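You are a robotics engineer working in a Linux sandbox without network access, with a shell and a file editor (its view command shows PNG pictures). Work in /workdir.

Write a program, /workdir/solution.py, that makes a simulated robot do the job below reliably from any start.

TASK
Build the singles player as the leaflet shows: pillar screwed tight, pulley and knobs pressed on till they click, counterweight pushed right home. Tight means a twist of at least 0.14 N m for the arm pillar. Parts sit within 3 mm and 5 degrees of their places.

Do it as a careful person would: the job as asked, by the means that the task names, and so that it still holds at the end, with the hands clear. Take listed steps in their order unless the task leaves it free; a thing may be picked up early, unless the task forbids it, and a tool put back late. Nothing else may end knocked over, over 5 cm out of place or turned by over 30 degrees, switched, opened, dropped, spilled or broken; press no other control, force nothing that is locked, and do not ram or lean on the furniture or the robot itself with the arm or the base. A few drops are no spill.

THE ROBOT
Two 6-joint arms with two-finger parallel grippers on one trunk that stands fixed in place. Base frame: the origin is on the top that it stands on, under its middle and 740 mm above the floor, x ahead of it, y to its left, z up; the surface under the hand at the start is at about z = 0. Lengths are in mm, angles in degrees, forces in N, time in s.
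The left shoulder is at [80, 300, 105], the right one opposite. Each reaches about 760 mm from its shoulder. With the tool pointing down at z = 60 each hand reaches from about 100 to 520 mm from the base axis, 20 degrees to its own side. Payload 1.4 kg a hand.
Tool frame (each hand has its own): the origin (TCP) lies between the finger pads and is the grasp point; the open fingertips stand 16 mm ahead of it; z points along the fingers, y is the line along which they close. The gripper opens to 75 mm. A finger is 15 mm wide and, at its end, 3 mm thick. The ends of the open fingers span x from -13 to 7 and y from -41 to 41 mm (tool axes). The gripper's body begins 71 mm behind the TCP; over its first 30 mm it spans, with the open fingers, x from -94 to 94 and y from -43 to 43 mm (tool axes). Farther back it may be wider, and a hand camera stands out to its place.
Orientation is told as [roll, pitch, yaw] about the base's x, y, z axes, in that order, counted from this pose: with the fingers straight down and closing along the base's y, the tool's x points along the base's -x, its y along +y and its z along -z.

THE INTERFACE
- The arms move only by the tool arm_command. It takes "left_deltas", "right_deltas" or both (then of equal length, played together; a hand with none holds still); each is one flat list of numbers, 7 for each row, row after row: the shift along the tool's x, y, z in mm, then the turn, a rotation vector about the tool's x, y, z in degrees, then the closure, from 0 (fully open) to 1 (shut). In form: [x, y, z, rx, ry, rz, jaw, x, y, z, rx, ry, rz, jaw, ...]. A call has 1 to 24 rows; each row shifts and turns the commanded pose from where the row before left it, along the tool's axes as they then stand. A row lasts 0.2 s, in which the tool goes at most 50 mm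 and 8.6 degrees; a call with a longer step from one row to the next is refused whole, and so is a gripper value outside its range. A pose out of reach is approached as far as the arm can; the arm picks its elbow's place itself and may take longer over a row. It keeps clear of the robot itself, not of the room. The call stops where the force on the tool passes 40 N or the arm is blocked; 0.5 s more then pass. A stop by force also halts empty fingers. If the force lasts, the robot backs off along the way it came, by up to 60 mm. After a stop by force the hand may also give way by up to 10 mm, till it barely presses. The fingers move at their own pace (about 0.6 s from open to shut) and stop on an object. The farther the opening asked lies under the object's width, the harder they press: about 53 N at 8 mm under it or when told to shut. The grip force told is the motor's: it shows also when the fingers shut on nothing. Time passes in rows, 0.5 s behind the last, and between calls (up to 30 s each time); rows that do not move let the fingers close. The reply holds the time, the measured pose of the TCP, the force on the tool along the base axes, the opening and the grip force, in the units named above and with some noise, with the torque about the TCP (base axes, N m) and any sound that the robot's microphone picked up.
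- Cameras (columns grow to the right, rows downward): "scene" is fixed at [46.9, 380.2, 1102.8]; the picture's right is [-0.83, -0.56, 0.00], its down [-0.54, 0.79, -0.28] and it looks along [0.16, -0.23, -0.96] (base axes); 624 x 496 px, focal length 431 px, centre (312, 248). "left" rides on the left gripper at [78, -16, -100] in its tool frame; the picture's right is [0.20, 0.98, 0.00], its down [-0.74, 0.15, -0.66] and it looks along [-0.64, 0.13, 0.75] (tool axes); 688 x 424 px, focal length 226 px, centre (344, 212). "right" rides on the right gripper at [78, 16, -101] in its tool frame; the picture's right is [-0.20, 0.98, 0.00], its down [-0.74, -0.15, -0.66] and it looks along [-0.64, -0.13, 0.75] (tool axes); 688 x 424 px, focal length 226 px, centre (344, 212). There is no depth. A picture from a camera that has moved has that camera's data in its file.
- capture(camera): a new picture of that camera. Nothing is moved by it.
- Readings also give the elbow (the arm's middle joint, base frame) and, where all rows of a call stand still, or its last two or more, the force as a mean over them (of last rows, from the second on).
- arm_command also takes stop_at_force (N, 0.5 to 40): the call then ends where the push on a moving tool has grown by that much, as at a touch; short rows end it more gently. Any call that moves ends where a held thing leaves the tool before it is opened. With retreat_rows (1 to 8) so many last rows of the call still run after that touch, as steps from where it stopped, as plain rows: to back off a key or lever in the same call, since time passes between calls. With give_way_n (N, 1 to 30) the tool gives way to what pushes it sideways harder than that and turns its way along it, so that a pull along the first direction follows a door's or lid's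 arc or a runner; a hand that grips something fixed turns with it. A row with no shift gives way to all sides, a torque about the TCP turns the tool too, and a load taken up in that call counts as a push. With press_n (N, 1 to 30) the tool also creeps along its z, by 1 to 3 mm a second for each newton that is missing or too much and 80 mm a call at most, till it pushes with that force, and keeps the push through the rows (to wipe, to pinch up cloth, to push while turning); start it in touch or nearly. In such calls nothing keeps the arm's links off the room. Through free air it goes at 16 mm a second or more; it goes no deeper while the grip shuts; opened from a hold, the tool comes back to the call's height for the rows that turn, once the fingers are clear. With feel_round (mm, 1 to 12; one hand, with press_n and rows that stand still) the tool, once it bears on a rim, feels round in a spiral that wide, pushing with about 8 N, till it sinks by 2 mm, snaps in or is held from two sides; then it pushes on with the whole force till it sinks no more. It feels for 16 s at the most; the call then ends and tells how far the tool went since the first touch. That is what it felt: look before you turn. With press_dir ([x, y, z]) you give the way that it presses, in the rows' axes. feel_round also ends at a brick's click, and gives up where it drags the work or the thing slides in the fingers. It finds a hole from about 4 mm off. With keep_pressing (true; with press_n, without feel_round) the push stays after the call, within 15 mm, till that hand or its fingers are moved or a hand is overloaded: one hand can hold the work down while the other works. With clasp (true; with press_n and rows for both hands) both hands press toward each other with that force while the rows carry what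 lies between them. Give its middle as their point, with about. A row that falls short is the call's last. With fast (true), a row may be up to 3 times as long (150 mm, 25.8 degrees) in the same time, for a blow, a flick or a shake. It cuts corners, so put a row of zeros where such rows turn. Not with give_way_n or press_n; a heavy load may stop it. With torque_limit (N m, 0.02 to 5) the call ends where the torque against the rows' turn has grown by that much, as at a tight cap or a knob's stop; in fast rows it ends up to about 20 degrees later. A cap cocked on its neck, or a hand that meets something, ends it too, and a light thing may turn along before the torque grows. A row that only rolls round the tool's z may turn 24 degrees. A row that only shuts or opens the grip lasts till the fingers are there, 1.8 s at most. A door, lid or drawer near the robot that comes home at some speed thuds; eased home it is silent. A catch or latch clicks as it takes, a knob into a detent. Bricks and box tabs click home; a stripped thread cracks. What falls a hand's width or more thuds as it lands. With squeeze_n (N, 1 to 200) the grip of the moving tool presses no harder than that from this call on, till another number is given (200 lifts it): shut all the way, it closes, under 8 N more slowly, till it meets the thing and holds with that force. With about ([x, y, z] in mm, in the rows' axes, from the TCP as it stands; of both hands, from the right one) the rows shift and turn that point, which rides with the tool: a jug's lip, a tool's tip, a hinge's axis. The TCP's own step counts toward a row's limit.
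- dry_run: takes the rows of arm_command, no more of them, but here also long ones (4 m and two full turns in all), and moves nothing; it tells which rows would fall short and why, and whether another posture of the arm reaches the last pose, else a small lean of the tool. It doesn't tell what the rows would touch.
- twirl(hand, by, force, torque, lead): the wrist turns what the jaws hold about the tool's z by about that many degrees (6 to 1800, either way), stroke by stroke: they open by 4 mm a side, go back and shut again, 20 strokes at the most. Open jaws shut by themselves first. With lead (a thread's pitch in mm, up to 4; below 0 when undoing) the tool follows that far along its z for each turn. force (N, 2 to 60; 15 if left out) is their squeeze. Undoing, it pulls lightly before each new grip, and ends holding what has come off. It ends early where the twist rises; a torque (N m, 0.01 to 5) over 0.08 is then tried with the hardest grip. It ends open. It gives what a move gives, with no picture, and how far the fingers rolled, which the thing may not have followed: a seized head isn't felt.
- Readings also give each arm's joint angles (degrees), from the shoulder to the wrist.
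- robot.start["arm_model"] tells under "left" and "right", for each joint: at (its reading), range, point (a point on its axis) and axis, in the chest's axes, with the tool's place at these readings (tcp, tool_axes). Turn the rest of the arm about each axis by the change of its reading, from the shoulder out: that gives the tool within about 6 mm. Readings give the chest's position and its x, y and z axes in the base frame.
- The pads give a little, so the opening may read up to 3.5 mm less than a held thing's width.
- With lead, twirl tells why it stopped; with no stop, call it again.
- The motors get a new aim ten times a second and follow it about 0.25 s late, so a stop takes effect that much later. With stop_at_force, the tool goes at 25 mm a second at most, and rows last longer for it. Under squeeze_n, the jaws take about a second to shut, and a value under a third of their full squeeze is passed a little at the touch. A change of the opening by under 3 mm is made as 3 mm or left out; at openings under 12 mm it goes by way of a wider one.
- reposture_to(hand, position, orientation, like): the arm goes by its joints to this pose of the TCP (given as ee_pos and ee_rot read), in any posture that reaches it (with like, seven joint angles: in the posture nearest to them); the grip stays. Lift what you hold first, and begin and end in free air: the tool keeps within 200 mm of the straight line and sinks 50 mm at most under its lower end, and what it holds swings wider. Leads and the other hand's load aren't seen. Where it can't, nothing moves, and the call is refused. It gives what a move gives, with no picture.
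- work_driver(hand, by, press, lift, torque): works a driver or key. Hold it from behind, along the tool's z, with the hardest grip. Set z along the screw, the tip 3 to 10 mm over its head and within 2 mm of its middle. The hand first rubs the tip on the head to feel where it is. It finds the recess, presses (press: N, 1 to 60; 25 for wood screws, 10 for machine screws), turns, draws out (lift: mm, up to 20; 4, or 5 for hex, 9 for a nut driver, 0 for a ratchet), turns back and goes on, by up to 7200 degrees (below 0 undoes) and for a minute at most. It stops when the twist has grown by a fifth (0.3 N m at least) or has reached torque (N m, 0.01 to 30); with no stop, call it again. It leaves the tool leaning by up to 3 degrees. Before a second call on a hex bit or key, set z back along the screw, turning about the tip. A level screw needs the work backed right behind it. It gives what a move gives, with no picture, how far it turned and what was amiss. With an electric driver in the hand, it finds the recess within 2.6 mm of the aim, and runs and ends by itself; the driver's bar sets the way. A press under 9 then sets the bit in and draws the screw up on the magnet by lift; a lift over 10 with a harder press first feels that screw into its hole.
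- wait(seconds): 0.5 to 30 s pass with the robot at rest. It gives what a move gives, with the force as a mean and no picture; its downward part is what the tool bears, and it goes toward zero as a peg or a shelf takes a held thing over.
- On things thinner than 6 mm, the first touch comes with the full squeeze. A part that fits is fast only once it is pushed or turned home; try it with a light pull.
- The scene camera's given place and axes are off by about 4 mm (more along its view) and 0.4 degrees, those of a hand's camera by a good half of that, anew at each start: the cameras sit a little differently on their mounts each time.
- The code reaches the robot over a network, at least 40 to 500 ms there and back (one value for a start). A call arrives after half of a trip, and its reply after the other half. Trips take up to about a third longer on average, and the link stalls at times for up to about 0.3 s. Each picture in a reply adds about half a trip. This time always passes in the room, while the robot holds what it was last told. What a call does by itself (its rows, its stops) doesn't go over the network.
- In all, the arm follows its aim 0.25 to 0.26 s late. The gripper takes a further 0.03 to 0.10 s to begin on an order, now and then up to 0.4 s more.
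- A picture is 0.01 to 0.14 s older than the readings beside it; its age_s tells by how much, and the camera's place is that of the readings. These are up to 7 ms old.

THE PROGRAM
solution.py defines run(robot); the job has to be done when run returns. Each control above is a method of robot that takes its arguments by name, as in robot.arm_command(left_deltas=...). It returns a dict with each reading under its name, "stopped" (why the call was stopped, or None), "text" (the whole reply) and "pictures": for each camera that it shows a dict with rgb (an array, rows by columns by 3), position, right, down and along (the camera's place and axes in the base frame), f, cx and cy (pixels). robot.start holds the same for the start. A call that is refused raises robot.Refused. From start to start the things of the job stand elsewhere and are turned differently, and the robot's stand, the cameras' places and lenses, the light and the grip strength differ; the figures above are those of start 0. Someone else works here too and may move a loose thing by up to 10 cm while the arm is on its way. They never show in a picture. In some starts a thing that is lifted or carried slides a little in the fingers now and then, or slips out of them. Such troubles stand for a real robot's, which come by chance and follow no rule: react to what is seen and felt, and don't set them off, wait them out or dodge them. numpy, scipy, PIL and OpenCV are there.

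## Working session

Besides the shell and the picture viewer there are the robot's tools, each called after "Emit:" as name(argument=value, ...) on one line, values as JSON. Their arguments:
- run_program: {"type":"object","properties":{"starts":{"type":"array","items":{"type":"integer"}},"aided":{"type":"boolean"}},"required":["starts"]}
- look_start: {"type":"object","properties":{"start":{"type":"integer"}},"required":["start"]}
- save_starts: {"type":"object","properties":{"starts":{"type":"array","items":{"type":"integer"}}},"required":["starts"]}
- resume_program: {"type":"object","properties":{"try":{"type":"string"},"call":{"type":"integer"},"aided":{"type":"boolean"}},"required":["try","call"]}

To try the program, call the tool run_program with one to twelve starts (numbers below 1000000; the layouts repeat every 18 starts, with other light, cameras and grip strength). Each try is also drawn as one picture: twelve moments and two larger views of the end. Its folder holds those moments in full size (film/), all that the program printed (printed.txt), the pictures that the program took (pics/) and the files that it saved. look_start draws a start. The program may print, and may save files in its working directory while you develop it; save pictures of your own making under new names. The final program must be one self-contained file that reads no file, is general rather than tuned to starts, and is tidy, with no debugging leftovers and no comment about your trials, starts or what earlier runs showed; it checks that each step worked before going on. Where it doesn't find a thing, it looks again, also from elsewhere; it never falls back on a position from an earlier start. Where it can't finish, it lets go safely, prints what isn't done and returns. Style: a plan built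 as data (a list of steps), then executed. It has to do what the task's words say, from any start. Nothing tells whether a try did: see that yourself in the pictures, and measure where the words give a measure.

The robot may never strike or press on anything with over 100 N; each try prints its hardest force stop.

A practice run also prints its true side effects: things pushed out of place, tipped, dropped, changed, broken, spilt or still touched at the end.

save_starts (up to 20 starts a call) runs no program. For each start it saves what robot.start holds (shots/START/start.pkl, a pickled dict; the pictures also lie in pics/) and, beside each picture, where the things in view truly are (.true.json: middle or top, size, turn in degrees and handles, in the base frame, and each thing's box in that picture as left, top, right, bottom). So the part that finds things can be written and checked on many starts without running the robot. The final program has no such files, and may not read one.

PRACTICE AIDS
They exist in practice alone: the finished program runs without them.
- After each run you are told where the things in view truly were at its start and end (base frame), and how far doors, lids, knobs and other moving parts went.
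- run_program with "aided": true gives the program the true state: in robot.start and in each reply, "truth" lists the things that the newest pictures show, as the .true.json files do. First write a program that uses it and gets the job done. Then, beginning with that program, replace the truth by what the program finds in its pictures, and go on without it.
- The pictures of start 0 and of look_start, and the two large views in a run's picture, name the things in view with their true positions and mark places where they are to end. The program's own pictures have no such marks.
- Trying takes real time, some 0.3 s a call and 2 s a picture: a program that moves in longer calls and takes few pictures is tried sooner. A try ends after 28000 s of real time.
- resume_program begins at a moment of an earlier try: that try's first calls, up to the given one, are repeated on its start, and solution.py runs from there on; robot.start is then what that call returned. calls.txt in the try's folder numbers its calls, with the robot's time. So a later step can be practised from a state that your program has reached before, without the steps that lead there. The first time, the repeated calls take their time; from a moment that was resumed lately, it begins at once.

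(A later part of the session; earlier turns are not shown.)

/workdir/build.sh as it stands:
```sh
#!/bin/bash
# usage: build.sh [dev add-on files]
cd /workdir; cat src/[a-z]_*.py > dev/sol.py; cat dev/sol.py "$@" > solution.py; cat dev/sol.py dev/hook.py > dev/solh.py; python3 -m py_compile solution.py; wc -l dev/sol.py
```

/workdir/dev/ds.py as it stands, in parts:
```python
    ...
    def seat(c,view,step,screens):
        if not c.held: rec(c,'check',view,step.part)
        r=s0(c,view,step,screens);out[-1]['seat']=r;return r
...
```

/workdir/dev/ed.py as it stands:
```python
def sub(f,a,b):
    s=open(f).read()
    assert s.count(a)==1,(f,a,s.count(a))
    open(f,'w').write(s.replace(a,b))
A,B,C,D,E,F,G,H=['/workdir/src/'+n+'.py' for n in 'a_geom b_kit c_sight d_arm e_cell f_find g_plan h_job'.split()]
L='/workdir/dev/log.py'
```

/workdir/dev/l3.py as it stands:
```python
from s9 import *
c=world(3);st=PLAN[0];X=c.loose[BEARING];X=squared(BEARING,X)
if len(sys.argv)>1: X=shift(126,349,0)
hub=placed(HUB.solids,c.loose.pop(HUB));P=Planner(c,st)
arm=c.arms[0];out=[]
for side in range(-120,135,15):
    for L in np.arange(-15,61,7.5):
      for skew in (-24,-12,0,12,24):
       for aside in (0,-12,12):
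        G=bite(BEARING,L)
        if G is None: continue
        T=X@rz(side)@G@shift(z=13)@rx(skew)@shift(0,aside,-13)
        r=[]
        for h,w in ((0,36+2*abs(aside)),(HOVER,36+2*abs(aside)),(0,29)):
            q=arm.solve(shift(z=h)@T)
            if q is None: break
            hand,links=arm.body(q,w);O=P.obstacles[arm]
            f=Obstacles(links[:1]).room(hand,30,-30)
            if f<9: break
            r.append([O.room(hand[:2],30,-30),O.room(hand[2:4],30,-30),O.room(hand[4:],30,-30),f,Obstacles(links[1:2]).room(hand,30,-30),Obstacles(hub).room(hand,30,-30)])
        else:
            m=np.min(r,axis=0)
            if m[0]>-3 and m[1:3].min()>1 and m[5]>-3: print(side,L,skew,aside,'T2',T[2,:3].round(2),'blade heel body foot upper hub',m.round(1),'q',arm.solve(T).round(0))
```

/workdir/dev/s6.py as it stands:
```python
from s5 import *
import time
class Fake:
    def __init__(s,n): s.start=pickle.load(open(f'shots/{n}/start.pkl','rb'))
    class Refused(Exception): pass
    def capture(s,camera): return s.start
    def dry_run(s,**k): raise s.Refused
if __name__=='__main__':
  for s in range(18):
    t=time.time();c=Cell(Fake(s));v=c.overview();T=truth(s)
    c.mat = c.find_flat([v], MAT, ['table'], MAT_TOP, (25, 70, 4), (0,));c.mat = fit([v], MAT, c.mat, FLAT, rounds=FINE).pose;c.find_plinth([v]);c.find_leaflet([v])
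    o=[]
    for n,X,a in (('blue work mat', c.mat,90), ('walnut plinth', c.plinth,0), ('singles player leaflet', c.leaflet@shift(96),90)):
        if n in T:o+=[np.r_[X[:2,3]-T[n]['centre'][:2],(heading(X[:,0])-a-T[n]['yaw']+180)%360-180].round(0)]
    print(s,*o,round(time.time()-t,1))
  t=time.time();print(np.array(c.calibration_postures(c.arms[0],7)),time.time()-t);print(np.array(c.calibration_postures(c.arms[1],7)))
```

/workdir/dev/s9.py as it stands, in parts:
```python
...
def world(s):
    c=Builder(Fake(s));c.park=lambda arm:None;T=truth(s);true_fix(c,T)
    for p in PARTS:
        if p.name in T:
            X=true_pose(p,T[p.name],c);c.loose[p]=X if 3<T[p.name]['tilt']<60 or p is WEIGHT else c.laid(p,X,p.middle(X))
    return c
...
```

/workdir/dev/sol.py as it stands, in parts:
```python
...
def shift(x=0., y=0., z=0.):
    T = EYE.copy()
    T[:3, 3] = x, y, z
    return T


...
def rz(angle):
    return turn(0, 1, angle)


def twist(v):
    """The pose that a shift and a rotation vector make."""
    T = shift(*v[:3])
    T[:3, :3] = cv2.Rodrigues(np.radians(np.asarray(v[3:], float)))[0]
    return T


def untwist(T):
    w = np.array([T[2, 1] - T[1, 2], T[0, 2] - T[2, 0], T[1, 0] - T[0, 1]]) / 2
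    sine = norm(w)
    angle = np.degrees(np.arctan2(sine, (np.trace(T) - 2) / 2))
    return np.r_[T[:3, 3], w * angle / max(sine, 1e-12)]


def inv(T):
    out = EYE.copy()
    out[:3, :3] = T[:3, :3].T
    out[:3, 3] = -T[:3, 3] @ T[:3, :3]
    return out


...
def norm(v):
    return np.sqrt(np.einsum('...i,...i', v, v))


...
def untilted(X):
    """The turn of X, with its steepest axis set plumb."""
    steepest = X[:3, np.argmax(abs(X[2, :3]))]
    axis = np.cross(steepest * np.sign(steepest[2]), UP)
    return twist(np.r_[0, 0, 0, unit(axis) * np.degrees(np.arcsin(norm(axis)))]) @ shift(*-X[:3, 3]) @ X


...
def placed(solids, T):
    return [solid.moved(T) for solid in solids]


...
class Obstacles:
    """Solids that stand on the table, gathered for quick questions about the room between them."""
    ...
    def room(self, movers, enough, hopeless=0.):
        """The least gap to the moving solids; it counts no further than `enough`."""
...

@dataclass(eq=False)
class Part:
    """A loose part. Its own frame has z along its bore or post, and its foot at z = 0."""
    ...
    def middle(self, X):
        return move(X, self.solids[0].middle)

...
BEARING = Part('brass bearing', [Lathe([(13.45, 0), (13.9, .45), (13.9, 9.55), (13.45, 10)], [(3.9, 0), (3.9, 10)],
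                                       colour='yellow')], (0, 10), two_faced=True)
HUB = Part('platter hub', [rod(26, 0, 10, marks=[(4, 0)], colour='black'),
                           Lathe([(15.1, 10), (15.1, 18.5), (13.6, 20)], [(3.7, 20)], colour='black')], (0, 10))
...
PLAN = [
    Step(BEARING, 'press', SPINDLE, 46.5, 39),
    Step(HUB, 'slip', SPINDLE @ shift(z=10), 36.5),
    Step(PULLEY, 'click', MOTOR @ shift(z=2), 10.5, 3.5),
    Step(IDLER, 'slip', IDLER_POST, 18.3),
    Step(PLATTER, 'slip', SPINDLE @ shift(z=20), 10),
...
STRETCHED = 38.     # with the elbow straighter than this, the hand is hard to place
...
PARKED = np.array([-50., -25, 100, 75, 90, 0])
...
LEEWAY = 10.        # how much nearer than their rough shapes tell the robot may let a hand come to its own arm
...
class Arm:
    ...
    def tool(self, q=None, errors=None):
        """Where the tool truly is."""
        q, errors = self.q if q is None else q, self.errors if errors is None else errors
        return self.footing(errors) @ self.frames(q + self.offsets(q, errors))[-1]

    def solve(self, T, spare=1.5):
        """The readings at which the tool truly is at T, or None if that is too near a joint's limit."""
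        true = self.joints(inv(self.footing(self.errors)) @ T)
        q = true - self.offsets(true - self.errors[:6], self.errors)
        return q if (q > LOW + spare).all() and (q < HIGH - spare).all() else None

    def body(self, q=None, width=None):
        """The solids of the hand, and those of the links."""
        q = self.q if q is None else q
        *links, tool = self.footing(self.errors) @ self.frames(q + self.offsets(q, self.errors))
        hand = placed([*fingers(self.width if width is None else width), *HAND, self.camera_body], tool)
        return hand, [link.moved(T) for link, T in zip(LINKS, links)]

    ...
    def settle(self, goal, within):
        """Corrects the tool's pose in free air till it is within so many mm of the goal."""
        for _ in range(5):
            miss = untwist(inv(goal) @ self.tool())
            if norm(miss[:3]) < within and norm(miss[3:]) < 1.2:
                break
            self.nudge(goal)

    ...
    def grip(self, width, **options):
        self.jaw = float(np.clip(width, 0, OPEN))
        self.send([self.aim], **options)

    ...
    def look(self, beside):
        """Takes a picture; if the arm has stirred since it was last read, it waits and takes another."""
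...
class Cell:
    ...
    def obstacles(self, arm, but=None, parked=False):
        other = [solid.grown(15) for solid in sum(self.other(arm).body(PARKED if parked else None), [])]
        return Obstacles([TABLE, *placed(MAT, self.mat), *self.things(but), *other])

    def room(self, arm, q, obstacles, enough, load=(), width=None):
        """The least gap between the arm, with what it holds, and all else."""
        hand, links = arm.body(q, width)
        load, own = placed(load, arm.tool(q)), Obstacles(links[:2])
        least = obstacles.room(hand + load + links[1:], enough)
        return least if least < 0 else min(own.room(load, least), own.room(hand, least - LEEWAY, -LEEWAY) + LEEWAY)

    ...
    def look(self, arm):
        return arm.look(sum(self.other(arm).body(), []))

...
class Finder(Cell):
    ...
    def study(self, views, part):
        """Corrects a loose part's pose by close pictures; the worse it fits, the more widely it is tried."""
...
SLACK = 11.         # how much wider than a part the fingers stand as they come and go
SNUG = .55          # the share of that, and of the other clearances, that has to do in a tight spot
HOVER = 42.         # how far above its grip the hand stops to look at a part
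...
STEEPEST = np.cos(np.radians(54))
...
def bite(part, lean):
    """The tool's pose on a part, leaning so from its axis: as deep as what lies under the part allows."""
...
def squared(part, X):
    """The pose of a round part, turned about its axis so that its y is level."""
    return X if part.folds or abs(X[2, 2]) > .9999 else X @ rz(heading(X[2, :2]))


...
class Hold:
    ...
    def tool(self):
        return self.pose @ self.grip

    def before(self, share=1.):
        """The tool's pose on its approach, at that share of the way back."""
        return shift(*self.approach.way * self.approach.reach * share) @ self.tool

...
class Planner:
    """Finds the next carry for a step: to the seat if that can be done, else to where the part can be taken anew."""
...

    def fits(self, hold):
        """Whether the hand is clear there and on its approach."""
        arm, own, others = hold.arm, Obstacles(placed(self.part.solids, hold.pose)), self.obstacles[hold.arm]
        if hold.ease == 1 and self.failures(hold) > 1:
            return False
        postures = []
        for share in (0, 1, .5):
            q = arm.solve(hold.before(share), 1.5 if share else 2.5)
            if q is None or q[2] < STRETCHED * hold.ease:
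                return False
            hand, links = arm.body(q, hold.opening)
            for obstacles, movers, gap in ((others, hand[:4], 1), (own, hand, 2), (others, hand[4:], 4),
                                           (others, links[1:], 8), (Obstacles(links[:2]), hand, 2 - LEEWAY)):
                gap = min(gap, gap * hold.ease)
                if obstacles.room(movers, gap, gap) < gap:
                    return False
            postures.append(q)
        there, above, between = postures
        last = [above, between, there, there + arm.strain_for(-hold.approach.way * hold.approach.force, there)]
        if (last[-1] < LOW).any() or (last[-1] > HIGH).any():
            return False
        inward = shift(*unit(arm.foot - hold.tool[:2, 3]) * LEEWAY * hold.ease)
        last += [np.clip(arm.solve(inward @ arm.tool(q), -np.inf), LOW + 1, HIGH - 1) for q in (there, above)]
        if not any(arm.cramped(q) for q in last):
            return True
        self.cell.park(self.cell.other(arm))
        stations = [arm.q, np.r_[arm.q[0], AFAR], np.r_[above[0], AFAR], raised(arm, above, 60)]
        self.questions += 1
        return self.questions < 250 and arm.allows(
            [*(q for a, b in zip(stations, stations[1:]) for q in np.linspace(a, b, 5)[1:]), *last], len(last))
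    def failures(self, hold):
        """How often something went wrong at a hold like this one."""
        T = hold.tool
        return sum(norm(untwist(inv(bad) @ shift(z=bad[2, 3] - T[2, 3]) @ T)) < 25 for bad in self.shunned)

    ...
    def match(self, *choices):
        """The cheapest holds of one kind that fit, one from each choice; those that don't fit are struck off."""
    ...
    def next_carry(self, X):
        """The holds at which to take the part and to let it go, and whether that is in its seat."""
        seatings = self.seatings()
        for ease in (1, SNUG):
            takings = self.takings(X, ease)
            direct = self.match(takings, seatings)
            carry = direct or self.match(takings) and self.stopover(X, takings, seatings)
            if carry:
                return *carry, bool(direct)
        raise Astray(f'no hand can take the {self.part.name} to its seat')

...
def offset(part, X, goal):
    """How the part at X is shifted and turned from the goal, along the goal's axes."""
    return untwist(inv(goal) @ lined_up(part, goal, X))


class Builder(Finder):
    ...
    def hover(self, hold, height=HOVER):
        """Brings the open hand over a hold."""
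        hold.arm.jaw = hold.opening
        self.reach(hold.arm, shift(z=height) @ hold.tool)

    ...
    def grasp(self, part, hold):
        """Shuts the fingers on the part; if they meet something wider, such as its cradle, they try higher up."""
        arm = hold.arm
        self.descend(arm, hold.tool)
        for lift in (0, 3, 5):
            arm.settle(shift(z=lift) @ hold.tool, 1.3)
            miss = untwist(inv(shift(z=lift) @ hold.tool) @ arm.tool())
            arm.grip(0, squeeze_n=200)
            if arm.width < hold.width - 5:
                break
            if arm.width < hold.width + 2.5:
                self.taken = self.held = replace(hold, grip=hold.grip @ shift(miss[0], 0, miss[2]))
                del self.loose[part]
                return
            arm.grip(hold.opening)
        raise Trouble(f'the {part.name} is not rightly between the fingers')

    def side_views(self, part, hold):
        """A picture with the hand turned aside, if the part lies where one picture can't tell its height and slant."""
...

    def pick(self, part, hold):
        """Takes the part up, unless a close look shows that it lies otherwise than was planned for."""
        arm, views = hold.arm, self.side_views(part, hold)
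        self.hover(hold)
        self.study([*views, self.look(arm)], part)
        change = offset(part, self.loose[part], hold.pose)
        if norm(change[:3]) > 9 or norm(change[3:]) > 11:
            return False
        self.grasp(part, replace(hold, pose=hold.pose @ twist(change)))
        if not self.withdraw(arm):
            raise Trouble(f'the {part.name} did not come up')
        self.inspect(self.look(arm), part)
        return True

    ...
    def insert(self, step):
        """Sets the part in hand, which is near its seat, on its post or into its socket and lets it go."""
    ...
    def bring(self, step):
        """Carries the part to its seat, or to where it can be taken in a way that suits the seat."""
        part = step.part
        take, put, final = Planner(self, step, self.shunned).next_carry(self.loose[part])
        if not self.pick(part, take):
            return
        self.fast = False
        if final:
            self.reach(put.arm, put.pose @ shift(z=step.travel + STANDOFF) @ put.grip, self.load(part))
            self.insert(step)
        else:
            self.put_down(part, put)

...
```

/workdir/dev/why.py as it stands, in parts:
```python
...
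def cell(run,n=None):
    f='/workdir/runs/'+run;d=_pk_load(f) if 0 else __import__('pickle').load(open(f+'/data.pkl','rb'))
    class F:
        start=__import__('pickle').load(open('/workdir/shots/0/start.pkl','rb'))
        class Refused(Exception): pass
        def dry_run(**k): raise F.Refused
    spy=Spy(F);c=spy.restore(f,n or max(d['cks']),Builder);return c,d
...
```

```bash
cd /workdir; export OMP_NUM_THREADS=1 OPENBLAS_NUM_THREADS=1; cat > dev/l4.py <<'EOF'
from s9 import *
c=world(3);st=PLAN[0];X0=c.loose[BEARING];X0=squared(BEARING,X0)
hub=placed(HUB.solids,c.loose[HUB]);P=Planner(c,st)
arm=c.arms[0]
def part_level(part,X,share):
    m=part.middle(X)
    return shift(*m)@twist(np.r_[0,0,0,untwist(untilted(X)@inv(X))[3:]*share])@shift(*-m)@X
for share in (0,.33,.5,.67):
  for ease in (1,SNUG):
    H=part_level(BEARING,X0,share);n=0
    for side in np.arange(-120,150,7.5):
        for L in np.arange(-15,61,7.5):
            G=bite(BEARING,L)
            if G is None: continue
            T=H@rz(side)@G@shift(z=4*(ease-1));r=[];w=27.8+SLACK*ease
            if T[2,2]>-STEEPEST: continue
            for h in (0,HOVER):
                q=arm.solve(shift(z=h)@T)
                if q is None: break
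                hand,links=arm.body(q,w);O=P.obstacles[arm]
                f=Obstacles(links[:1]).room(hand,30,-30)
                if f<8: break
                r.append([O.room(hand[:4],30,-30),O.room(hand[4:],30,-30),Obstacles(placed(BEARING.solids,X0)).room(hand,30,-30),f,Obstacles(links[1:2]).room(hand,30,-30)])
            else:
                m=np.min(r,axis=0)
                if m[0]>0 and m[1]>2: print(share,ease,side,L,'T2',T[2,:3].round(2),'fingers body own foot upper',m.round(1),'q',arm.solve(T).round(0))
EOF
python3 dev/l4.py
```

```text
0 1 37.5 45.0 T2 [ 0.45 -0.23 -0.87] fingers body own foot upper [ 0.6 17.7  5.6  8.7 -3.5] q [-43.   9. 133.  68.  82. -13.]
0 1 45.0 45.0 T2 [ 0.47 -0.26 -0.84] fingers body own foot upper [ 0.4 11.9  5.5 10.  -2.4] q [-48.  10. 132.  68.  80. -12.]
0 0.55 37.5 45.0 T2 [ 0.45 -0.23 -0.87] fingers body own foot upper [ 2.1 19.2  3.1  9.6 -2.9] q [-43.   8. 132.  68.  82. -13.]
0 0.55 45.0 45.0 T2 [ 0.47 -0.26 -0.84] fingers body own foot upper [ 1.5 13.4  3.  11.4 -1.8] q [-48.  10. 132.  69.  80. -12.]
0 0.55 52.5 45.0 T2 [ 0.49 -0.3  -0.82] fingers body own foot upper [ 0.3  7.3  3.1 12.  -1.1] q [-53.  12. 132.  69.  77. -11.]
0.5 1 52.5 37.5 T2 [ 0.51 -0.15 -0.85] fingers body own foot upper [ 2.1 14.2  4.9 11.1  1. ] q [-49.  10. 132.  68.  82.  -2.]
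0.5 1 60.0 37.5 T2 [ 0.52 -0.17 -0.84] fingers body own foot upper [ 1.6 10.9  4.9 11.  -0.2] q [-54.  11. 133.  68.  80.  -0.]
0.5 1 90.0 30.0 T2 [ 0.49 -0.19 -0.85] fingers body own foot upper [ 2.5 14.6  4.9  9.2 -4.1] q [-73.   2. 141.  64.  73.  10.]
0.5 1 97.5 15.0 T2 [ 0.28 -0.19 -0.94] fingers body own foot upper [ 2.4 30.   4.8  9.7  4. ] q [-74. -17. 149.  60.  74.  20.]
0.5 1 97.5 22.5 T2 [ 0.4  -0.19 -0.9 ] fingers body own foot upper [ 2.3 27.7  4.9 10.4  2.2] q [-76.  -8. 145.  61.  73.  16.]
0.5 1 97.5 30.0 T2 [ 0.51 -0.19 -0.84] fingers body own foot upper [ 0.1 14.8  5.  13.  -0. ] q [-77.   2. 142.  63.  71.  13.]
0.5 1 105.0 22.5 T2 [ 0.42 -0.18 -0.89] fingers body own foot upper [ 0.8 27.3  4.9 11.6  5.8] q [-81.  -8. 147.  61.  71.  19.]
0.5 0.55 45.0 37.5 T2 [ 0.49 -0.13 -0.86] fingers body own foot upper [ 2.4 18.8  2.5 11.6  1.7] q [-45.  10. 132.  68.  84.  -4.]
0.5 0.55 52.5 37.5 T2 [ 0.51 -0.15 -0.85] fingers body own foot upper [ 3.2 15.7  2.6 11.1  1.7] q [-49.  10. 132.  68.  82.  -2.]
0.5 0.55 60.0 37.5 T2 [ 0.52 -0.17 -0.84] fingers body own foot upper [ 3.4 12.4  2.5 11.5  0.5] q [-54.  11. 133.  68.  80.  -0.]
0.5 0.55 67.5 37.5 T2 [ 0.54 -0.18 -0.82] fingers body own foot upper [ 0.1  9.4  2.5 12.7 -1.1] q [-59.  11. 133.  68.  78.   2.]
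0.5 0.55 90.0 30.0 T2 [ 0.49 -0.19 -0.85] fingers body own foot upper [ 3.6 16.2  2.4  9.1 -4. ] q [-73.   2. 140.  64.  73.  10.]
0.5 0.55 97.5 15.0 T2 [ 0.28 -0.19 -0.94] fingers body own foot upper [ 3.6 30.   2.5  9.6  4. ] q [-74. -18. 148.  60.  75.  20.]
0.5 0.55 97.5 22.5 T2 [ 0.4  -0.19 -0.9 ] fingers body own foot upper [ 3.5 29.5  2.5 10.7  1.8] q [-76.  -8. 145.  62.  73.  16.]
0.5 0.55 97.5 30.0 T2 [ 0.51 -0.19 -0.84] fingers body own foot upper [ 2.1 16.3  2.5 13.   0.5] q [-78.   2. 142.  64.  71.  13.]
0.5 0.55 105.0 22.5 T2 [ 0.42 -0.18 -0.89] fingers body own foot upper [ 2.8 27.9  2.4 10.7  5.4] q [-81.  -8. 146.  62.  71.  19.]
0.5 0.55 105.0 30.0 T2 [ 0.53 -0.18 -0.83] fingers body own foot upper [ 0.  16.1  2.4 16.2  2.9] q [-82.   1. 143.  63.  70.  15.]
0.67 1 7.5 37.5 T2 [ 0.5  -0.02 -0.86] fingers body own foot upper [ 0.4 18.1  5.5  8.5 -4. ] q [-20.  10. 133.  68.  96. -11.]
0.67 1 52.5 37.5 T2 [ 0.54 -0.1  -0.83] fingers body own foot upper [ 0.2 12.   4.9 14.8  4.2] q [-48.  13. 131.  69.  83.   1.]
0.67 1 60.0 37.5 T2 [ 0.55 -0.11 -0.83] fingers body own foot upper [ 0.2  9.9  4.7 14.7  3.2] q [-52.  13. 132.  69.  81.   3.]
0.67 1 75.0 30.0 T2 [ 0.47 -0.12 -0.88] fingers body own foot upper [ 1.3 14.9  4.5  9.8 -4.8] q [-61.   4. 137.  65.  78.   9.]
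0.67 1 82.5 22.5 T2 [ 0.36 -0.13 -0.92] fingers body own foot upper [ 1.2 28.3  4.9  8.6 -0. ] q [-65.  -6. 142.  62.  78.  15.]
0.67 1 82.5 30.0 T2 [ 0.48 -0.13 -0.87] fingers body own foot upper [ 1.3 14.9  4.6 12.  -1.1] q [-66.   3. 139.  65.  76.  12.]
0.67 1 90.0 7.5 T2 [ 0.13 -0.13 -0.98] fingers body own foot upper [ 1.3 30.   4.8  8.1  6.8] q [-63. -26. 150.  59.  81.  26.]
0.67 1 90.0 15.0 T2 [ 0.26 -0.13 -0.96] fingers body own foot upper [ 1.3 30.   4.8 12.3  6.4] q [-67. -16. 147.  60.  78.  21.]
0.67 1 90.0 22.5 T2 [ 0.38 -0.13 -0.92] fingers body own foot upper [ 1.2 27.8  4.8 14.8  4.9] q [-69.  -6. 143.  62.  76.  18.]
0.67 1 90.0 30.0 T2 [ 0.5  -0.13 -0.86] fingers body own foot upper [ 1.2 14.8  4.6 16.5  3. ] q [-70.   3. 140.  64.  75.  14.]
0.67 1 97.5 15.0 T2 [ 0.27 -0.13 -0.95] fingers body own foot upper [ 1.2 30.   4.9  9.8 10.4] q [-70. -17. 148.  60.  77.  25.]
0.67 1 97.5 22.5 T2 [ 0.39 -0.13 -0.91] fingers body own foot upper [ 1.1 28.   4.8 16.   8.8] q [-73.  -7. 145.  62.  75.  21.]
0.67 1 97.5 30.0 T2 [ 0.51 -0.13 -0.85] fingers body own foot upper [ 1.2 14.8  4.6 17.9  7.2] q [-75.   2. 141.  64.  73.  17.]
0.67 1 105.0 22.5 T2 [ 0.41 -0.12 -0.9 ] fingers body own foot upper [ 1.  28.9  4.8 12.6 11.9] q [-78.  -9. 146.  61.  74.  23.]
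0.67 0.55 7.5 37.5 T2 [ 0.5  -0.02 -0.86] fingers body own foot upper [ 0.9 19.5  3.   8.9 -3.3] q [-20.  10. 132.  68.  96. -11.]
0.67 0.55 45.0 37.5 T2 [ 0.53 -0.09 -0.84] fingers body own foot upper [ 0.4 15.6  2.4 16.5  5.8] q [-43.  13. 130.  70.  85.  -1.]
0.67 0.55 52.5 37.5 T2 [ 0.54 -0.1  -0.83] fingers body own foot upper [ 2.2 13.5  2.5 16.6  5. ] q [-48.  13. 131.  69.  83.   1.]
0.67 0.55 60.0 37.5 T2 [ 0.55 -0.11 -0.83] fingers body own foot upper [ 1.9 11.3  2.4 16.5  3.9] q [-52.  13. 131.  69.  81.   3.]
0.67 0.55 75.0 30.0 T2 [ 0.47 -0.12 -0.88] fingers body own foot upper [ 2.5 16.4  2.3  9.7 -4.3] q [-61.   4. 137.  65.  78.   9.]
0.67 0.55 82.5 22.5 T2 [ 0.36 -0.13 -0.92] fingers body own foot upper [ 2.6 30.   2.4  8.6  0.4] q [-65.  -6. 142.  63.  78.  14.]
0.67 0.55 82.5 30.0 T2 [ 0.48 -0.13 -0.87] fingers body own foot upper [ 2.5 16.4  2.4 12.5 -1. ] q [-66.   3. 138.  65.  77.  12.]
0.67 0.55 90.0 7.5 T2 [ 0.13 -0.13 -0.98] fingers body own foot upper [ 2.8 30.   2.3  8.   7.1] q [-64. -26. 149.  60.  81.  26.]
0.67 0.55 90.0 15.0 T2 [ 0.26 -0.13 -0.96] fingers body own foot upper [ 2.7 30.   2.3 12.7  6.3] q [-67. -16. 146.  61.  78.  21.]
0.67 0.55 90.0 22.5 T2 [ 0.38 -0.13 -0.92] fingers body own foot upper [ 2.5 29.6  2.3 14.8  4.6] q [-69.  -6. 143.  62.  76.  17.]
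0.67 0.55 90.0 30.0 T2 [ 0.5  -0.13 -0.86] fingers body own foot upper [ 2.5 16.4  2.3 16.5  3. ] q [-70.   3. 140.  65.  75.  14.]
0.67 0.55 90.0 37.5 T2 [ 0.6  -0.13 -0.79] fingers body own foot upper [ 0.9  4.9  2.3 20.8  2.7] q [-71.  12. 136.  67.  74.  11.]
0.67 0.55 97.5 15.0 T2 [ 0.27 -0.13 -0.95] fingers body own foot upper [ 2.6 30.   2.4 10.1 10.6] q [-71. -17. 147.  61.  77.  25.]
0.67 0.55 97.5 22.5 T2 [ 0.39 -0.13 -0.91] fingers body own foot upper [ 2.4 29.8  2.4 17.2  8.5] q [-73.  -7. 144.  62.  75.  20.]
0.67 0.55 97.5 30.0 T2 [ 0.51 -0.13 -0.85] fingers body own foot upper [ 2.4 16.4  2.4 19.3  6.9] q [-75.   2. 141.  64.  73.  17.]
0.67 0.55 105.0 22.5 T2 [ 0.41 -0.12 -0.9 ] fingers body own foot upper [ 2.3 30.   2.3 14.4 11.8] q [-78.  -9. 146.  62.  74.  23.]
0.67 0.55 105.0 30.0 T2 [ 0.52 -0.12 -0.84] fingers body own foot upper [ 1.8 16.4  2.3 17.3 10.4] q [-80.   1. 143.  64.  72.  19.]
0.67 0.55 112.5 30.0 T2 [ 0.54 -0.12 -0.83] fingers body own foot upper [ 0.3 16.4  2.4 14.8 11.9] q [-85.  -1. 145.  63.  71.  22.]
```

```bash
cd /workdir; export OMP_NUM_THREADS=1 OPENBLAS_NUM_THREADS=1; python3 dev/l3.py 1 | cut -c1-200; cat dev/cmp9.py; cat dev/s9_new.out | cut -c1-330
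```

```text
75 7.5 -12 0 T2 [ 0.13  0.21 -0.97] blade heel body foot upper hub [-2.4 27.1 30.  11.  10.4 17.8] q [-40. -15. 146.  62.  96.  35.]
90 15.0 -12 0 T2 [ 0.26  0.2  -0.94] blade heel body foot upper hub [-2.4 20.6 30.   9.5 17.6 23.3] q [-52.  -8. 144.  64.  91.  36.]
import sys
for a,b in zip(open(sys.argv[1]),open(sys.argv[2])):
    A,B=a.split(),b.split()
    if len(A)!=len(B): print('OLD',a.strip());print('NEW',b.strip());continue
    print(A[0],*[f'{x} => {y.split(":")[1]} |' for x,y in zip(A[1:-1],B[1:-1]) if x!=y],A[-1],B[-1])
0 beari:L-23/7 hub:L-7/-7 pulle:L-30/-30 wheel:L-15/-15 platt:L-15/-15 adapt:L-15/-15 pilla:R-45/45+l-7x11 rest:R-15/-15 arm:L-23/-23 count:R-23/-22+l-20 knob:R-15/-15 knob:R-45/-45 4
1 beari:L-7/-7 hub:L-7/-7 pulle:L-7/-7 wheel:L-7/-7 platt:L-15/-15 adapt:L-15/-15 pilla:R-30/-30@157,-15>L-45/45+l0x11 rest:R-15/-15@220,0>L-15/-15 arm:L-15/-15 count:L-15/-15+l-10 knob:L-23/-23 knob:R-23/-23 9
2 beari:R-15/-15 hub:R-7/-7 pulle:R-15/-15 wheel:R-7/-7 platt:R-23/-23 adapt:R0/0 pilla:R0/0@219,-585>R-45/45+r0x11 rest:R-15/-15 arm:R-15/-15 count:R-15/-15+r0 knob:R-7/-7 knob:R-7/-7 9
3 beari:!!no hand can take the brass bearing to its seat hub:L-7/-7 pulle:L0/-15@152,600>L38/-53 wheel:R-23/-23 platt:L-15/-15 adapt:L-15/-15 pilla:R-36/36@190,0>L-7/-7+l0x11 rest:R-23/-23 arm:L-23/-23 count:R0/0@199,0>R-15/-15+l-10 knob:R-30/-30 knob:R-7/-7@190,0>L-7/-7 11
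4 beari:L-7/-7 hub:L-7/-7 pulle:L-7/-7 wheel:L-25/-7 platt:L-15/-15 adapt:L-15/-15 pilla:R-45/45+l-15x11 rest:R-15/-15 arm:L-23/-23 count:R-23/-19+l-30 knob:R-15/-15 knob:R-45/-45 4
5 beari:L-15/-15 hub:R-15/-15 pulle:L-7/-7 wheel:R-15/-15 platt:L-15/-15 adapt:R-15/-15 pilla:R-30/-30@344,-466>R38/-53+r0x11 rest:R-15/-15 arm:R-15/-15 count:R-15/-15+r10 knob:R-7/-7 knob:R-15/-15 8
6 beari:L-15/-15 hub:L-15/-15 pulle:L-7/-7 wheel:L-7/-7 platt:L-15/-15 adapt:R-4/22 pilla:R-30/44@100,-60>L-15/-15+l-7x11 rest:R-30/-30 arm:R-45/-45 count:R-23/-19+l-20 knob:R-15/-15 knob:R-7/-7 7
7 beari:R-15/-15 hub:L-15/-15 pulle:L-15/-15 wheel:L-16/7 platt:L-15/-15 adapt:R-30/-15 pilla:R-15/-15@347,-467>R38/-53+r0x11 rest:R-15/-15 arm:R-15/-15 count:R-15/-15+r-10 knob:R-7/-7 knob:R-15/-15 9
8 beari:R-15/-15 hub:R-7/-7 pulle:R-15/-15 wheel:R-7/-7 platt:R-38/-38 adapt:R-7/-7 pilla:R-36/52+r0x11 rest:R-23/-23 arm:R-15/-15 count:R7/7+r-10 knob:R-15/-15 knob:R-7/-7 5
9 beari:L-15/-15 hub:L-15/-15 pulle:L-30/-30 wheel:L-7/-7 platt:L-15/-15 adapt:L-22/-7 pilla:R-38/52+r-7x11 rest:R-15/-15 arm:R7/7 count:R-23/-23+r-20 knob:R-7/-7 knob:R-23/-23 4
10 beari:L-7/-7 hub:L-7/-7 pulle: wheel:L-23/-7 platt:L-15/-15 adapt:L-15/-15 pilla:R-38/52+l0x11 rest:R-30/-30 arm:L-30/-30 count:R0/0@229,0>R-15/-15+l-10 knob:L-30/-30 knob:L-45/-45 5
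11 beari:R-7/-7 hub:R-15/-15 pulle:R-15/-15 wheel:R-7/-7 platt:R-30/-30 adapt:R-15/-15 pilla:R-15/-15@284,-524>R-38/52+r0x11 rest:R-23/-23 arm:R-30/-30 count:R-8/-8+r-10 knob:R-7/-7 knob:R-15/-15 10
12 beari:L-7/-7 hub:L-7/-7 pulle:L-7/-7 wheel:L-7/-7 platt:L-15/-15 adapt:L-7/-7 pilla:L-29/44@250,-30>L-15/-15+l-7x11 rest:R-15/-15 arm:L-30/-30 count:R-23/-22+l-20 knob:R-15/-15 knob:R-45/-45 6
13 beari:L-7/-7 hub:L-7/-7 pulle:L-7/-7 wheel:L-7/-7 platt:L-15/-15 adapt:L-7/-7 pilla:R-38/36@160,0>L-15/-15+l0x11 rest:R-15/-15@220,0>L-15/-15 arm:L-15/-15 count:L-15/-15+l-10 knob:L-15/-15 knob:R-23/-23 5
14 beari:L-17/7 hub: pulle:L-15/-15 wheel:L-15/-15 platt:L-15/-15 adapt:L-15/-15 pilla:L-38/52+l0x11 rest:R-15/-15@220,0>L-7/-7 arm:L-15/-15 count:L-15/-15+l-10 knob:L-15/-15 knob:L-23/-23 4
15 beari:L-7/-7 hub:L-7/-7 pulle:L-7/-7 wheel:L-15/-15 platt:L-15/-15 adapt:L-7/-7 pilla:R-23/-23@156,-14>L-45/45+l-7x11 rest:R-15/-15@160,0>L-23/-23 arm:L-23/-23 count:L-23/-22+l-20 knob:R-23/-23 knob:R-15/-15 11
16 beari:L-7/-7 hub:L-15/-7 pulle:L-7/-7 wheel:L-7/-7 platt:L-15/-15 adapt:L-15/-15 pilla:L-38/52+l0x11 rest:R-30/-30 arm:L-15/-15 count:L-15/-15+l-10 knob:L-23/-23 knob:L-30/-30 4
17 beari:L-7/-7 hub:L-7/-7 pulle:L-7/-7 wheel:L0/0 platt:L-7/-7 adapt:L-15/-15 pilla:R-45/45+l0x11 rest:R-15/-15 arm:R-15/-15 count:R-23/-23+l-20 knob:R-15/-15 knob:R-30/-30 5
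```

```bash
cd /workdir; export OMP_NUM_THREADS=1 OPENBLAS_NUM_THREADS=1; cat > /tmp/e.py <<'EOF'
import sys; sys.path.insert(0,'/workdir/dev')
from ed import *
sub(G,'''@dataclass(eq=False)
class Hold:''','''def half_righted(part, X):
    """The pose of a leaning part, turned about its middle more than half way to the level."""
    middle = shift(*part.middle(X))
    return middle @ twist(untwist(untilted(X) @ inv(X)) * np.repeat((0, .6), 3)) @ inv(middle) @ X


@dataclass(eq=False)
class Hold:''')
sub(G,'''        """The holds at which to take the part and to let it go, and whether that is in its seat."""
        seatings = self.seatings()
        for ease in (1, SNUG):
            takings = self.takings(X, ease)
            direct = self.match(takings, seatings)
''','''        """The holds at which to take the part and to let it go, and whether that is in its seat.

        Where the hand has no room to lean as much as the part does, it takes it askew and lays it down first.
        """
        seatings, poses = self.seatings(), [X] + [half_righted(self.part, X)] * int(abs(X[2, :3]).max() < .99)
        for ease, Y in itertools.product((1, SNUG), poses):
            takings = self.takings(Y, ease)
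            direct = Y is X and self.match(takings, seatings)
''')
sub(H,'''    def pick(self, part, hold):
        """Takes the part up, unless a close look shows that it lies otherwise than was planned for."""
        arm, views = hold.arm, self.side_views(part, hold)
        self.hover(hold)
        self.study([*views, self.look(arm)], part)
        change = offset(part, self.loose[part], hold.pose)
        if norm(change[:3]) > 9 or norm(change[3:]) > 11:
            return False
        self.grasp(part, replace(hold, pose=hold.pose @ twist(change)))
''','''    def pick(self, step, hold):
        """Takes the part up, unless a close look shows that it lies otherwise than was planned for."""
        arm, part = hold.arm, step.part
        was, views = self.loose[part], self.side_views(part, hold)
        self.hover(hold)
        self.study([*views, self.look(arm)], part)
        change = offset(part, self.loose[part], was)
        hold = replace(hold, pose=was @ twist(change) @ inv(was) @ hold.pose)
        if norm(change[:3]) > 9 or norm(change[3:]) > 11 or not Planner(self, step).fits(hold, .3):
            return False
        self.grasp(part, hold)
''')
sub(H,"if not self.pick(part, take):","if not self.pick(step, take):")
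sub(H,'''            arm.settle(shift(z=lift) @ hold.tool, 1.3)
            miss = untwist(inv(shift(z=lift) @ hold.tool) @ arm.tool())
            arm.grip(0, squeeze_n=200)
''','''            goal = shift(z=lift) @ hold.tool
            arm.settle(goal, 1.3)
            if (arm.tool() - goal)[2, 3] > part.band[1] / 4:
                break
            miss = untwist(inv(goal) @ arm.tool())
            arm.grip(0, squeeze_n=200)
''')
sub(G,'''    def fits(self, hold):
        """Whether the hand is clear there and on its approach."""
        arm, own, others = hold.arm, Obstacles(placed(self.part.solids, hold.pose)), self.obstacles[hold.arm]
        if hold.ease == 1 and self.failures(hold) > 1:
            return False
        postures = []
        for share in (0, 1, .5):
            q = arm.solve(hold.before(share), 1.5 if share else 2.5)
            if q is None or q[2] < STRETCHED * hold.ease:
                return False
''','''    def fits(self, hold, strictness=1.):
        """Whether the hand is clear there and on its approach."""
        arm, own, others = hold.arm, Obstacles(placed(self.part.solids, hold.pose)), self.obstacles[hold.arm]
        postures, ease = [], hold.ease * strictness
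        if ease == 1 and self.failures(hold) > 1:
            return False
        for share in (0, 1, .5):
            q = arm.solve(hold.before(share), (1.5 if share else 2.5) * strictness)
            if q is None or q[2] < STRETCHED * ease:
                return False
''')
sub(G,"gap = min(gap, gap * hold.ease)","gap = min(gap, gap * ease)")
sub(G,"* LEEWAY * hold.ease)","* LEEWAY * ease)")
EOF
python3 /tmp/e.py; ./build.sh dev/hook.py dev/log.py; python3 dev/lint.py dev/sol.py; python3 dev/s9.py 3; sed -n 1,12p dev/s5.py
```

```text
2275 dev/sol.py
undefined set()
unused ['_']
attributes never set ['LEVELS', 'PITCH']
long lines []
3 beari:L25/37@220,570>L-15/-15 hub:L-7/-7 pulle:L0/-15@152,600>L38/-53 wheel:R-23/-23 platt:L-15/-15 adapt:L-15/-15 pilla:R-30/44@220,-150>R-15/-15+l0x11 rest:R-23/-23 arm:L-23/-23 count:R0/0@199,0>R-15/-15+l-10 knob:R-30/-30 knob:R-7/-7@190,0>L-7/-7 15
import sys;sys.path.insert(0,'dev')
from solh import *
import pickle,json,glob
np.set_printoptions(suppress=True,precision=2,linewidth=200)
def truth(s):
    T={}
    for f in glob.glob(f'shots/{s}/pics/*.true.json'):
        for t in json.load(open(f))['things']:T[t['name']]=t
    return T
if __name__=='__main__':
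  ims=[]
  for s in range(18):
```

```bash
cd /workdir; echo "STEPS=[0]" > /tmp/steps.py; ./build.sh dev/hook.py dev/log.py /tmp/steps.py
```

```text
2275 dev/sol.py
```

Emit:
run_program(starts=[165,183], aided=true)

```text
start 165: the program ran to its end; ended at 1151 s after 661 calls; force stops 0; side effects: none; picture: runs/032_start165/film.png
truly, at the start (base frame, mm): walnut plinth middle [277.0, 135.0, 51.0], turned 167.0 degrees; brass bearing middle [141.0, 356.0, 10.0], turned -169.0 degrees; platter hub middle [216.0, 367.0, 18.0], turned -124.0 degrees; idler wheel middle [220.0, -204.0, 17.0], turned 6.0 degrees; spoked platter middle [401.0, 446.0, 13.0], turned -70.0 degrees; singles adapter middle [162.0, -80.0, 15.0], turned 154.0 degrees; arm rest middle [400.0, -235.0, 32.0], turned -90.0 degrees; tone arm middle [308.0, -89.0, 19.0], turned -90.0 degrees; counterweight middle [305.0, -165.0, 23.0], turned -90.0 degrees; motor pulley middle [138.0, 464.0, 8.0], turned 88.0 degrees; arm pillar middle [447.0, -153.0, 21.0], turned 72.0 degrees; speed knob middle [424.0, -271.0, 17.0], turned -89.0 degrees; volume knob middle [286.0, -288.0, 17.0], turned 103.0 degrees; blue work mat middle [305.0, 110.0, 7.0], turned -90.0 degrees; singles player leaflet middle [582.0, 97.0, 133.0], turned -89.0 degrees
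truly, at the end (base frame, mm): walnut plinth middle [277.0, 135.0, 51.0], turned 167.0 degrees; brass bearing middle [141.0, 356.0, 10.0], turned -169.0 degrees; idler wheel middle [220.0, -204.0, 17.0], turned 6.0 degrees; spoked platter middle [401.0, 446.0, 13.0], turned -70.0 degrees; singles adapter middle [162.0, -80.0, 15.0], turned 154.0 degrees; arm rest middle [400.0, -235.0, 32.0], turned -90.0 degrees; tone arm middle [308.0, -89.0, 19.0], turned -90.0 degrees; counterweight middle [305.0, -165.0, 23.0], turned -90.0 degrees; motor pulley middle [138.0, 464.0, 8.0], turned 88.0 degrees; arm pillar middle [447.0, -153.0, 21.0], turned 72.0 degrees; speed knob middle [424.0, -271.0, 17.0], turned -89.0 degrees; volume knob middle [286.0, -288.0, 17.0], turned 103.0 degrees; blue work mat middle [305.0, 110.0, 7.0], turned -90.0 degrees
T 122 bearing no hand can take the brass bearing to its seat
T 148 bearing no hand can take the brass bearing to its seat
T 275 bearing no hand can take the brass bearing to its seat
T 400 bearing no hand can take the brass bearing to its seat
T 529 bearing no hand can take the brass bearing to its seat
T 660 bearing no hand can take the brass bearing to its seat
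FAILED brass bearing 
calls 661 pictures 147 wall 1374 cpu 197 sim 1151.0

start 183: the program ran to its end; ended at 955 s after 530 calls; force stops 0; side effects: none; picture: runs/032_start183/film.png
truly, at the start (base frame, mm): walnut plinth middle [277.0, 135.0, 51.0], turned 167.0 degrees; brass bearing middle [141.0, 356.0, 10.0], turned -169.0 degrees; platter hub middle [216.0, 367.0, 18.0], turned -124.0 degrees; idler wheel middle [220.0, -204.0, 17.0], turned 6.0 degrees; spoked platter middle [401.0, 446.0, 13.0], turned -70.0 degrees; singles adapter middle [162.0, -80.0, 15.0], turned 154.0 degrees; arm rest middle [400.0, -235.0, 32.0], turned -90.0 degrees; tone arm middle [308.0, -89.0, 19.0], turned -90.0 degrees; counterweight middle [305.0, -165.0, 23.0], turned -90.0 degrees; motor pulley middle [138.0, 464.0, 8.0], turned 88.0 degrees; arm pillar middle [447.0, -153.0, 21.0], turned 72.0 degrees; speed knob middle [424.0, -271.0, 17.0], turned -89.0 degrees; volume knob middle [286.0, -288.0, 17.0], turned 103.0 degrees; blue work mat middle [305.0, 110.0, 7.0], turned -90.0 degrees; singles player leaflet middle [582.0, 97.0, 133.0], turned -89.0 degrees
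truly, at the end (base frame, mm): walnut plinth middle [277.0, 135.0, 51.0], turned 167.0 degrees; platter hub middle [216.0, 367.0, 18.0], turned -124.0 degrees; idler wheel middle [220.0, -204.0, 17.0], turned 6.0 degrees; spoked platter middle [401.0, 446.0, 13.0], turned -70.0 degrees; singles adapter middle [162.0, -80.0, 15.0], turned 154.0 degrees; arm rest middle [400.0, -235.0, 32.0], turned -90.0 degrees; tone arm middle [308.0, -89.0, 19.0], turned -90.0 degrees; counterweight middle [305.0, -165.0, 23.0], turned -90.0 degrees; motor pulley middle [138.0, 464.0, 8.0], turned 88.0 degrees; arm pillar middle [447.0, -153.0, 21.0], turned 72.0 degrees; speed knob middle [424.0, -271.0, 17.0], turned -89.0 degrees; volume knob middle [286.0, -288.0, 17.0], turned 103.0 degrees; blue work mat middle [305.0, 110.0, 7.0], turned -90.0 degrees
T 121 bearing no hand can take the brass bearing to its seat
T 146 bearing no hand can take the brass bearing to its seat
T 272 bearing no hand can take the brass bearing to its seat
T 397 bearing no hand can take the brass bearing to its seat
T 529 bearing no hand can take the brass bearing to its seat
FAILED brass bearing 
calls 530 pictures 119 wall 1056 cpu 119 sim 954.4
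```

```bash
cd /workdir; export OMP_NUM_THREADS=1 OPENBLAS_NUM_THREADS=1; grep -E "gauge|find brass|find platter hub|TROUBLE" runs/032_start165/log.txt | head -12 | cut -c1-230; grep -E "gauge|find brass|find platter hub|TROUBLE" runs/032_start183/log.txt | head -8 | cut -c1-230; cat dev/why.py; sed -n 105,124p runs/032_start165/calls.txt | cut -c1-100
```

```text
[109 t214] find platter hub 31 0.78 [216. 367.  13.] 0  TRUE [216.0, 367.0, 18.0] yaw -124.0 tilt 0
[109 t214] find brass bearing 31 0.69 [140. 356.   9.] 20  TRUE [141.0, 356.0, 10.0] yaw -169.0 tilt 22
gauge [ 0.27 -1.06  0.    0.    0.   -0.13] [-0.4  0.1 -0.2  1.1 -1.4  3.   0.5  0.1  0.7  4.3  4.3 -1.6  0.  -0.5] [-0.1  0.4  0.  -1.5  0.3 -1.9  0.5  0.1  0.7 -4.8  1.1  1.7 -0.1 -0.7]
[122 t230] TROUBLE brass bearing no hand can take the brass bearing to its seat
[134 t255] find brass bearing 3 0.67 [139. 356.   9.] 20  TRUE [141.0, 356.0, 10.0] yaw -169.0 tilt 22
[148 t255] TROUBLE brass bearing no hand can take the brass bearing to its seat
[197 t344] find brass bearing 14 0.11 [137. 480.   5.] 0  TRUE [141.0, 356.0, 10.0] yaw -169.0 tilt 22
[250 t446] find platter hub 14 0.77 [215. 367.  13.] 0  TRUE [216.0, 367.0, 18.0] yaw -124.0 tilt 0
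[250 t446] find brass bearing 14 0.75 [140. 357.  10.] 26  TRUE [141.0, 356.0, 10.0] yaw -169.0 tilt 22
[275 t475] TROUBLE brass bearing no hand can take the brass bearing to its seat
[325 t562] find brass bearing 14 0.2 [471. 167.   5.] 0  TRUE [141.0, 356.0, 10.0] yaw -169.0 tilt 22
[375 t652] find platter hub 14 0.78 [216. 369.  13.] 0  TRUE [216.0, 367.0, 18.0] yaw -124.0 tilt 0
[106 t209] find platter hub 31 0.76 [216. 368.  13.] 0  TRUE [216.0, 367.0, 18.0] yaw -124.0 tilt 0
[106 t209] find brass bearing 31 0.76 [140. 356.   9.] 20  TRUE [141.0, 356.0, 10.0] yaw -169.0 tilt 22
gauge [ 0.65 -0.59  0.    0.    0.   -0.06] [-0.3  0.3  0.2  0.6 -1.3  3.3  0.4  0.1  0.6  4.   4.4  0.8  0.1 -0.5] [ 0.   0.5 -0.5 -1.1  0.3 -2.1  0.3  0.1  0.7 -4.2  1.4 -1.1  0.  -0.8]
[121 t227] TROUBLE brass bearing no hand can take the brass bearing to its seat
[132 t250] find brass bearing 3 0.72 [139. 357.   9.] 18  TRUE [141.0, 356.0, 10.0] yaw -169.0 tilt 22
[146 t250] TROUBLE brass bearing no hand can take the brass bearing to its seat
[195 t340] find brass bearing 14 0.0  TRUE [141.0, 356.0, 10.0] yaw -169.0 tilt 22
[249 t447] find platter hub 14 0.72 [216. 369.  13.] 0  TRUE [216.0, 367.0, 18.0] yaw -124.0 tilt 0
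from pv import *
def cell(run,n=None):
    f='/workdir/runs/'+run;d=_pk_load(f) if 0 else __import__('pickle').load(open(f+'/data.pkl','rb'))
    class F:
        start=__import__('pickle').load(open('/workdir/shots/0/start.pkl','rb'))
        class Refused(Exception): pass
        def dry_run(**k): raise F.Refused
    spy=Spy(F);c=spy.restore(f,n or max(d['cks']),Builder);return c,d
if __name__=='__main__':
  for run in sys.argv[1:]:
    c,d=cell(run);st=PLAN[len(c.built)];P=Planner(c,st);X=c.loose[st.part]
    print(run,st.part.name,'seatings',len(P.seatings()),'takings',len(P.takings(X)),X[:3,3],angle_between(X[:3,2],UP),'dry runs',sum(l[0]=='dry_run' for l in d['log']))
105 205.1 s capture
106 205.4 s dry_run
107 211.0 s arm_command
108 214.0 s arm_command
109 214.1 s capture
110 224.3 s dry_run
111 229.5 s arm_command
112 229.5 s dry_run
113 229.6 s dry_run
114 229.7 s dry_run
115 229.8 s dry_run
116 229.9 s dry_run
117 230.1 s dry_run
118 230.1 s dry_run
119 230.2 s dry_run
120 230.3 s dry_run
121 230.4 s dry_run
122 230.5 s dry_run
123 231.3 s arm_command
124 233.6 s dry_run
```

```bash
cd /workdir; export OMP_NUM_THREADS=1 OPENBLAS_NUM_THREADS=1; cat > dev/l5.py <<'EOF'
from why import *
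c,d=cell(sys.argv[1],int(sys.argv[2]));st=PLAN[0];X=c.loose[BEARING];arm=c.arms[0]
c.park=lambda arm:None
dry=[l for i,l in enumerate(d['log']) if l[0]=='dry_run' and i>=int(sys.argv[2])]
print(len(dry));k=[1]
arm.q=PARKED.copy()
def allows(path,last):
    o=[]
    for q in path[-last:]:
        hand,links=arm.body(q,36);o.append(f'{Obstacles(links[:1]).room(hand,30,-30):.0f}/{Obstacles(links[1:2]).room(hand,30,-30):.0f}')
    print('ASK',path[-last+2].round(0),*o,'|',[l for l in dry[k[0]][2]['text'].split('\n')][0:3].__str__()[:330]);k[0]+=1
    return False
arm.allows=allows
try: Planner(c,st).next_carry(X)
except Trouble as e: print(e)
EOF
grep checkpoint runs/032_start165/log.txt; python3 dev/l5.py 032_start165 109
```

```text
== checkpoint 109: built 0
243
ASK [-13. -35. 152.  61.  93. -44.] -6/3 -7/1 -8/-0 -8/-0 -12/-3 -11/1 | ["left hand would fall short: row 12, 13, 14, 15, 16, 17, 18 (row 12: the arm would meet the robot's body; short by 7.0 mm and 1.0 degrees; no clear posture reaches the last pose from here)"]
ASK [ -6. -27. 150.  61.  97. -37.] 2/-1 -4/-4 -5/-6 -5/-6 -10/-9 -3/-4 | ["left hand would fall short: row 12, 13, 14, 15, 16, 17, 18 (row 12: the arm would meet the robot's body; short by 3.0 mm and 1.0 degrees; no clear posture reaches the last pose from here)"]
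ASK [-63. -36. 153.  60.  84.  25.] -4/10 -4/5 -4/3 -4/3 -8/-1 -8/7 | ["left hand would fall short: row 12, 13, 14, 15, 16, 17, 18 (row 12: the arm would meet the robot's body; short by 8.0 mm and 1.0 degrees; no clear posture reaches the last pose from here)"]
ASK [-67. -25. 150.  60.  81.  20.] 5/8 5/4 5/2 5/2 1/-2 2/6 | ["left hand would fall short: row 12, 13, 14, 15, 16, 17, 18 (row 12: the arm would meet the robot's body; short by 8.0 mm and 1.0 degrees; no clear posture reaches the last pose from here)"]
ASK [-74. -27. 152.  61.  80.  28.] -5/9 -5/10 -5/11 -5/11 -10/7 -10/6 | ["left hand would fall short: row 12, 13, 14, 15, 16, 17, 18 (row 12: the arm would meet the robot's body; short by 15.0 mm and 3.0 degrees; no clear posture reaches the last pose from here)"]
ASK [-70. -15. 147.  61.  79.  16.] 12/8 9/3 7/1 7/1 3/-3 8/4 | ["left hand would fall short: row 12, 13, 14, 15, 16, 17, 18 (row 12: the arm would meet the robot's body; short by 3.0 mm and 1.0 degrees; no clear posture reaches the last pose from here; it does with the tool turned by [2.0, 29.0, -8.0] degrees about the base axes)"]
ASK [-78. -17. 149.  61.  77.  22.] 3/11 3/11 3/10 3/10 -1/5 -1/10 | ["left hand would fall short: row 12, 13, 14, 15, 16, 17, 18 (row 12: the arm would meet the robot's body; short by 10.0 mm and 2.0 degrees; no clear posture reaches the last pose from here)"]
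ASK [-72.  -6. 144.  62.  77.  12.] 15/5 10/2 9/0 9/0 4/-3 12/2 | ["left hand would fall short: row 13, 14, 15, 16, 17, 18 (row 13: the arm would meet the robot's body; short by 17.0 mm and 1.0 degrees; no clear posture reaches the last pose from here; it does with the tool turned by [3.0, 28.0, -12.0] degrees about the base axes)"]
ASK [-81.  -8. 146.  62.  75.  18.] 10/13 9/10 10/8 10/8 6/5 7/9 | ["left hand would fall short: row 12, 13, 14, 15, 16, 17, 18 (row 12: the arm would meet the robot's body; short by 4.0 mm and 1.0 degrees; no clear posture reaches the last pose from here)"]
ASK [-73.   4. 141.  64.  76.   9.] 17/2 15/-0 12/-1 12/-1 7/-5 13/-1 | ["left hand would fall short: row 13, 14, 15, 16, 17, 18 (row 13: the arm would meet the robot's body; short by 19.0 mm and 2.0 degrees; no clear posture reaches the last pose from here)"]
ASK [-45.  12. 132.  69.  85.  -6.] 30/2 17/1 15/1 15/1 10/-3 22/-2 | ["left hand would fall short: row 17, 18 (row 17: the arm would meet the robot's body; short by 3.0 mm and 0.0 degrees; no clear posture reaches the last pose from here; it does with the tool turned by [10.0, 8.0, -8.0] degrees about the base axes)"]
no hand can take the brass bearing to its seat
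```

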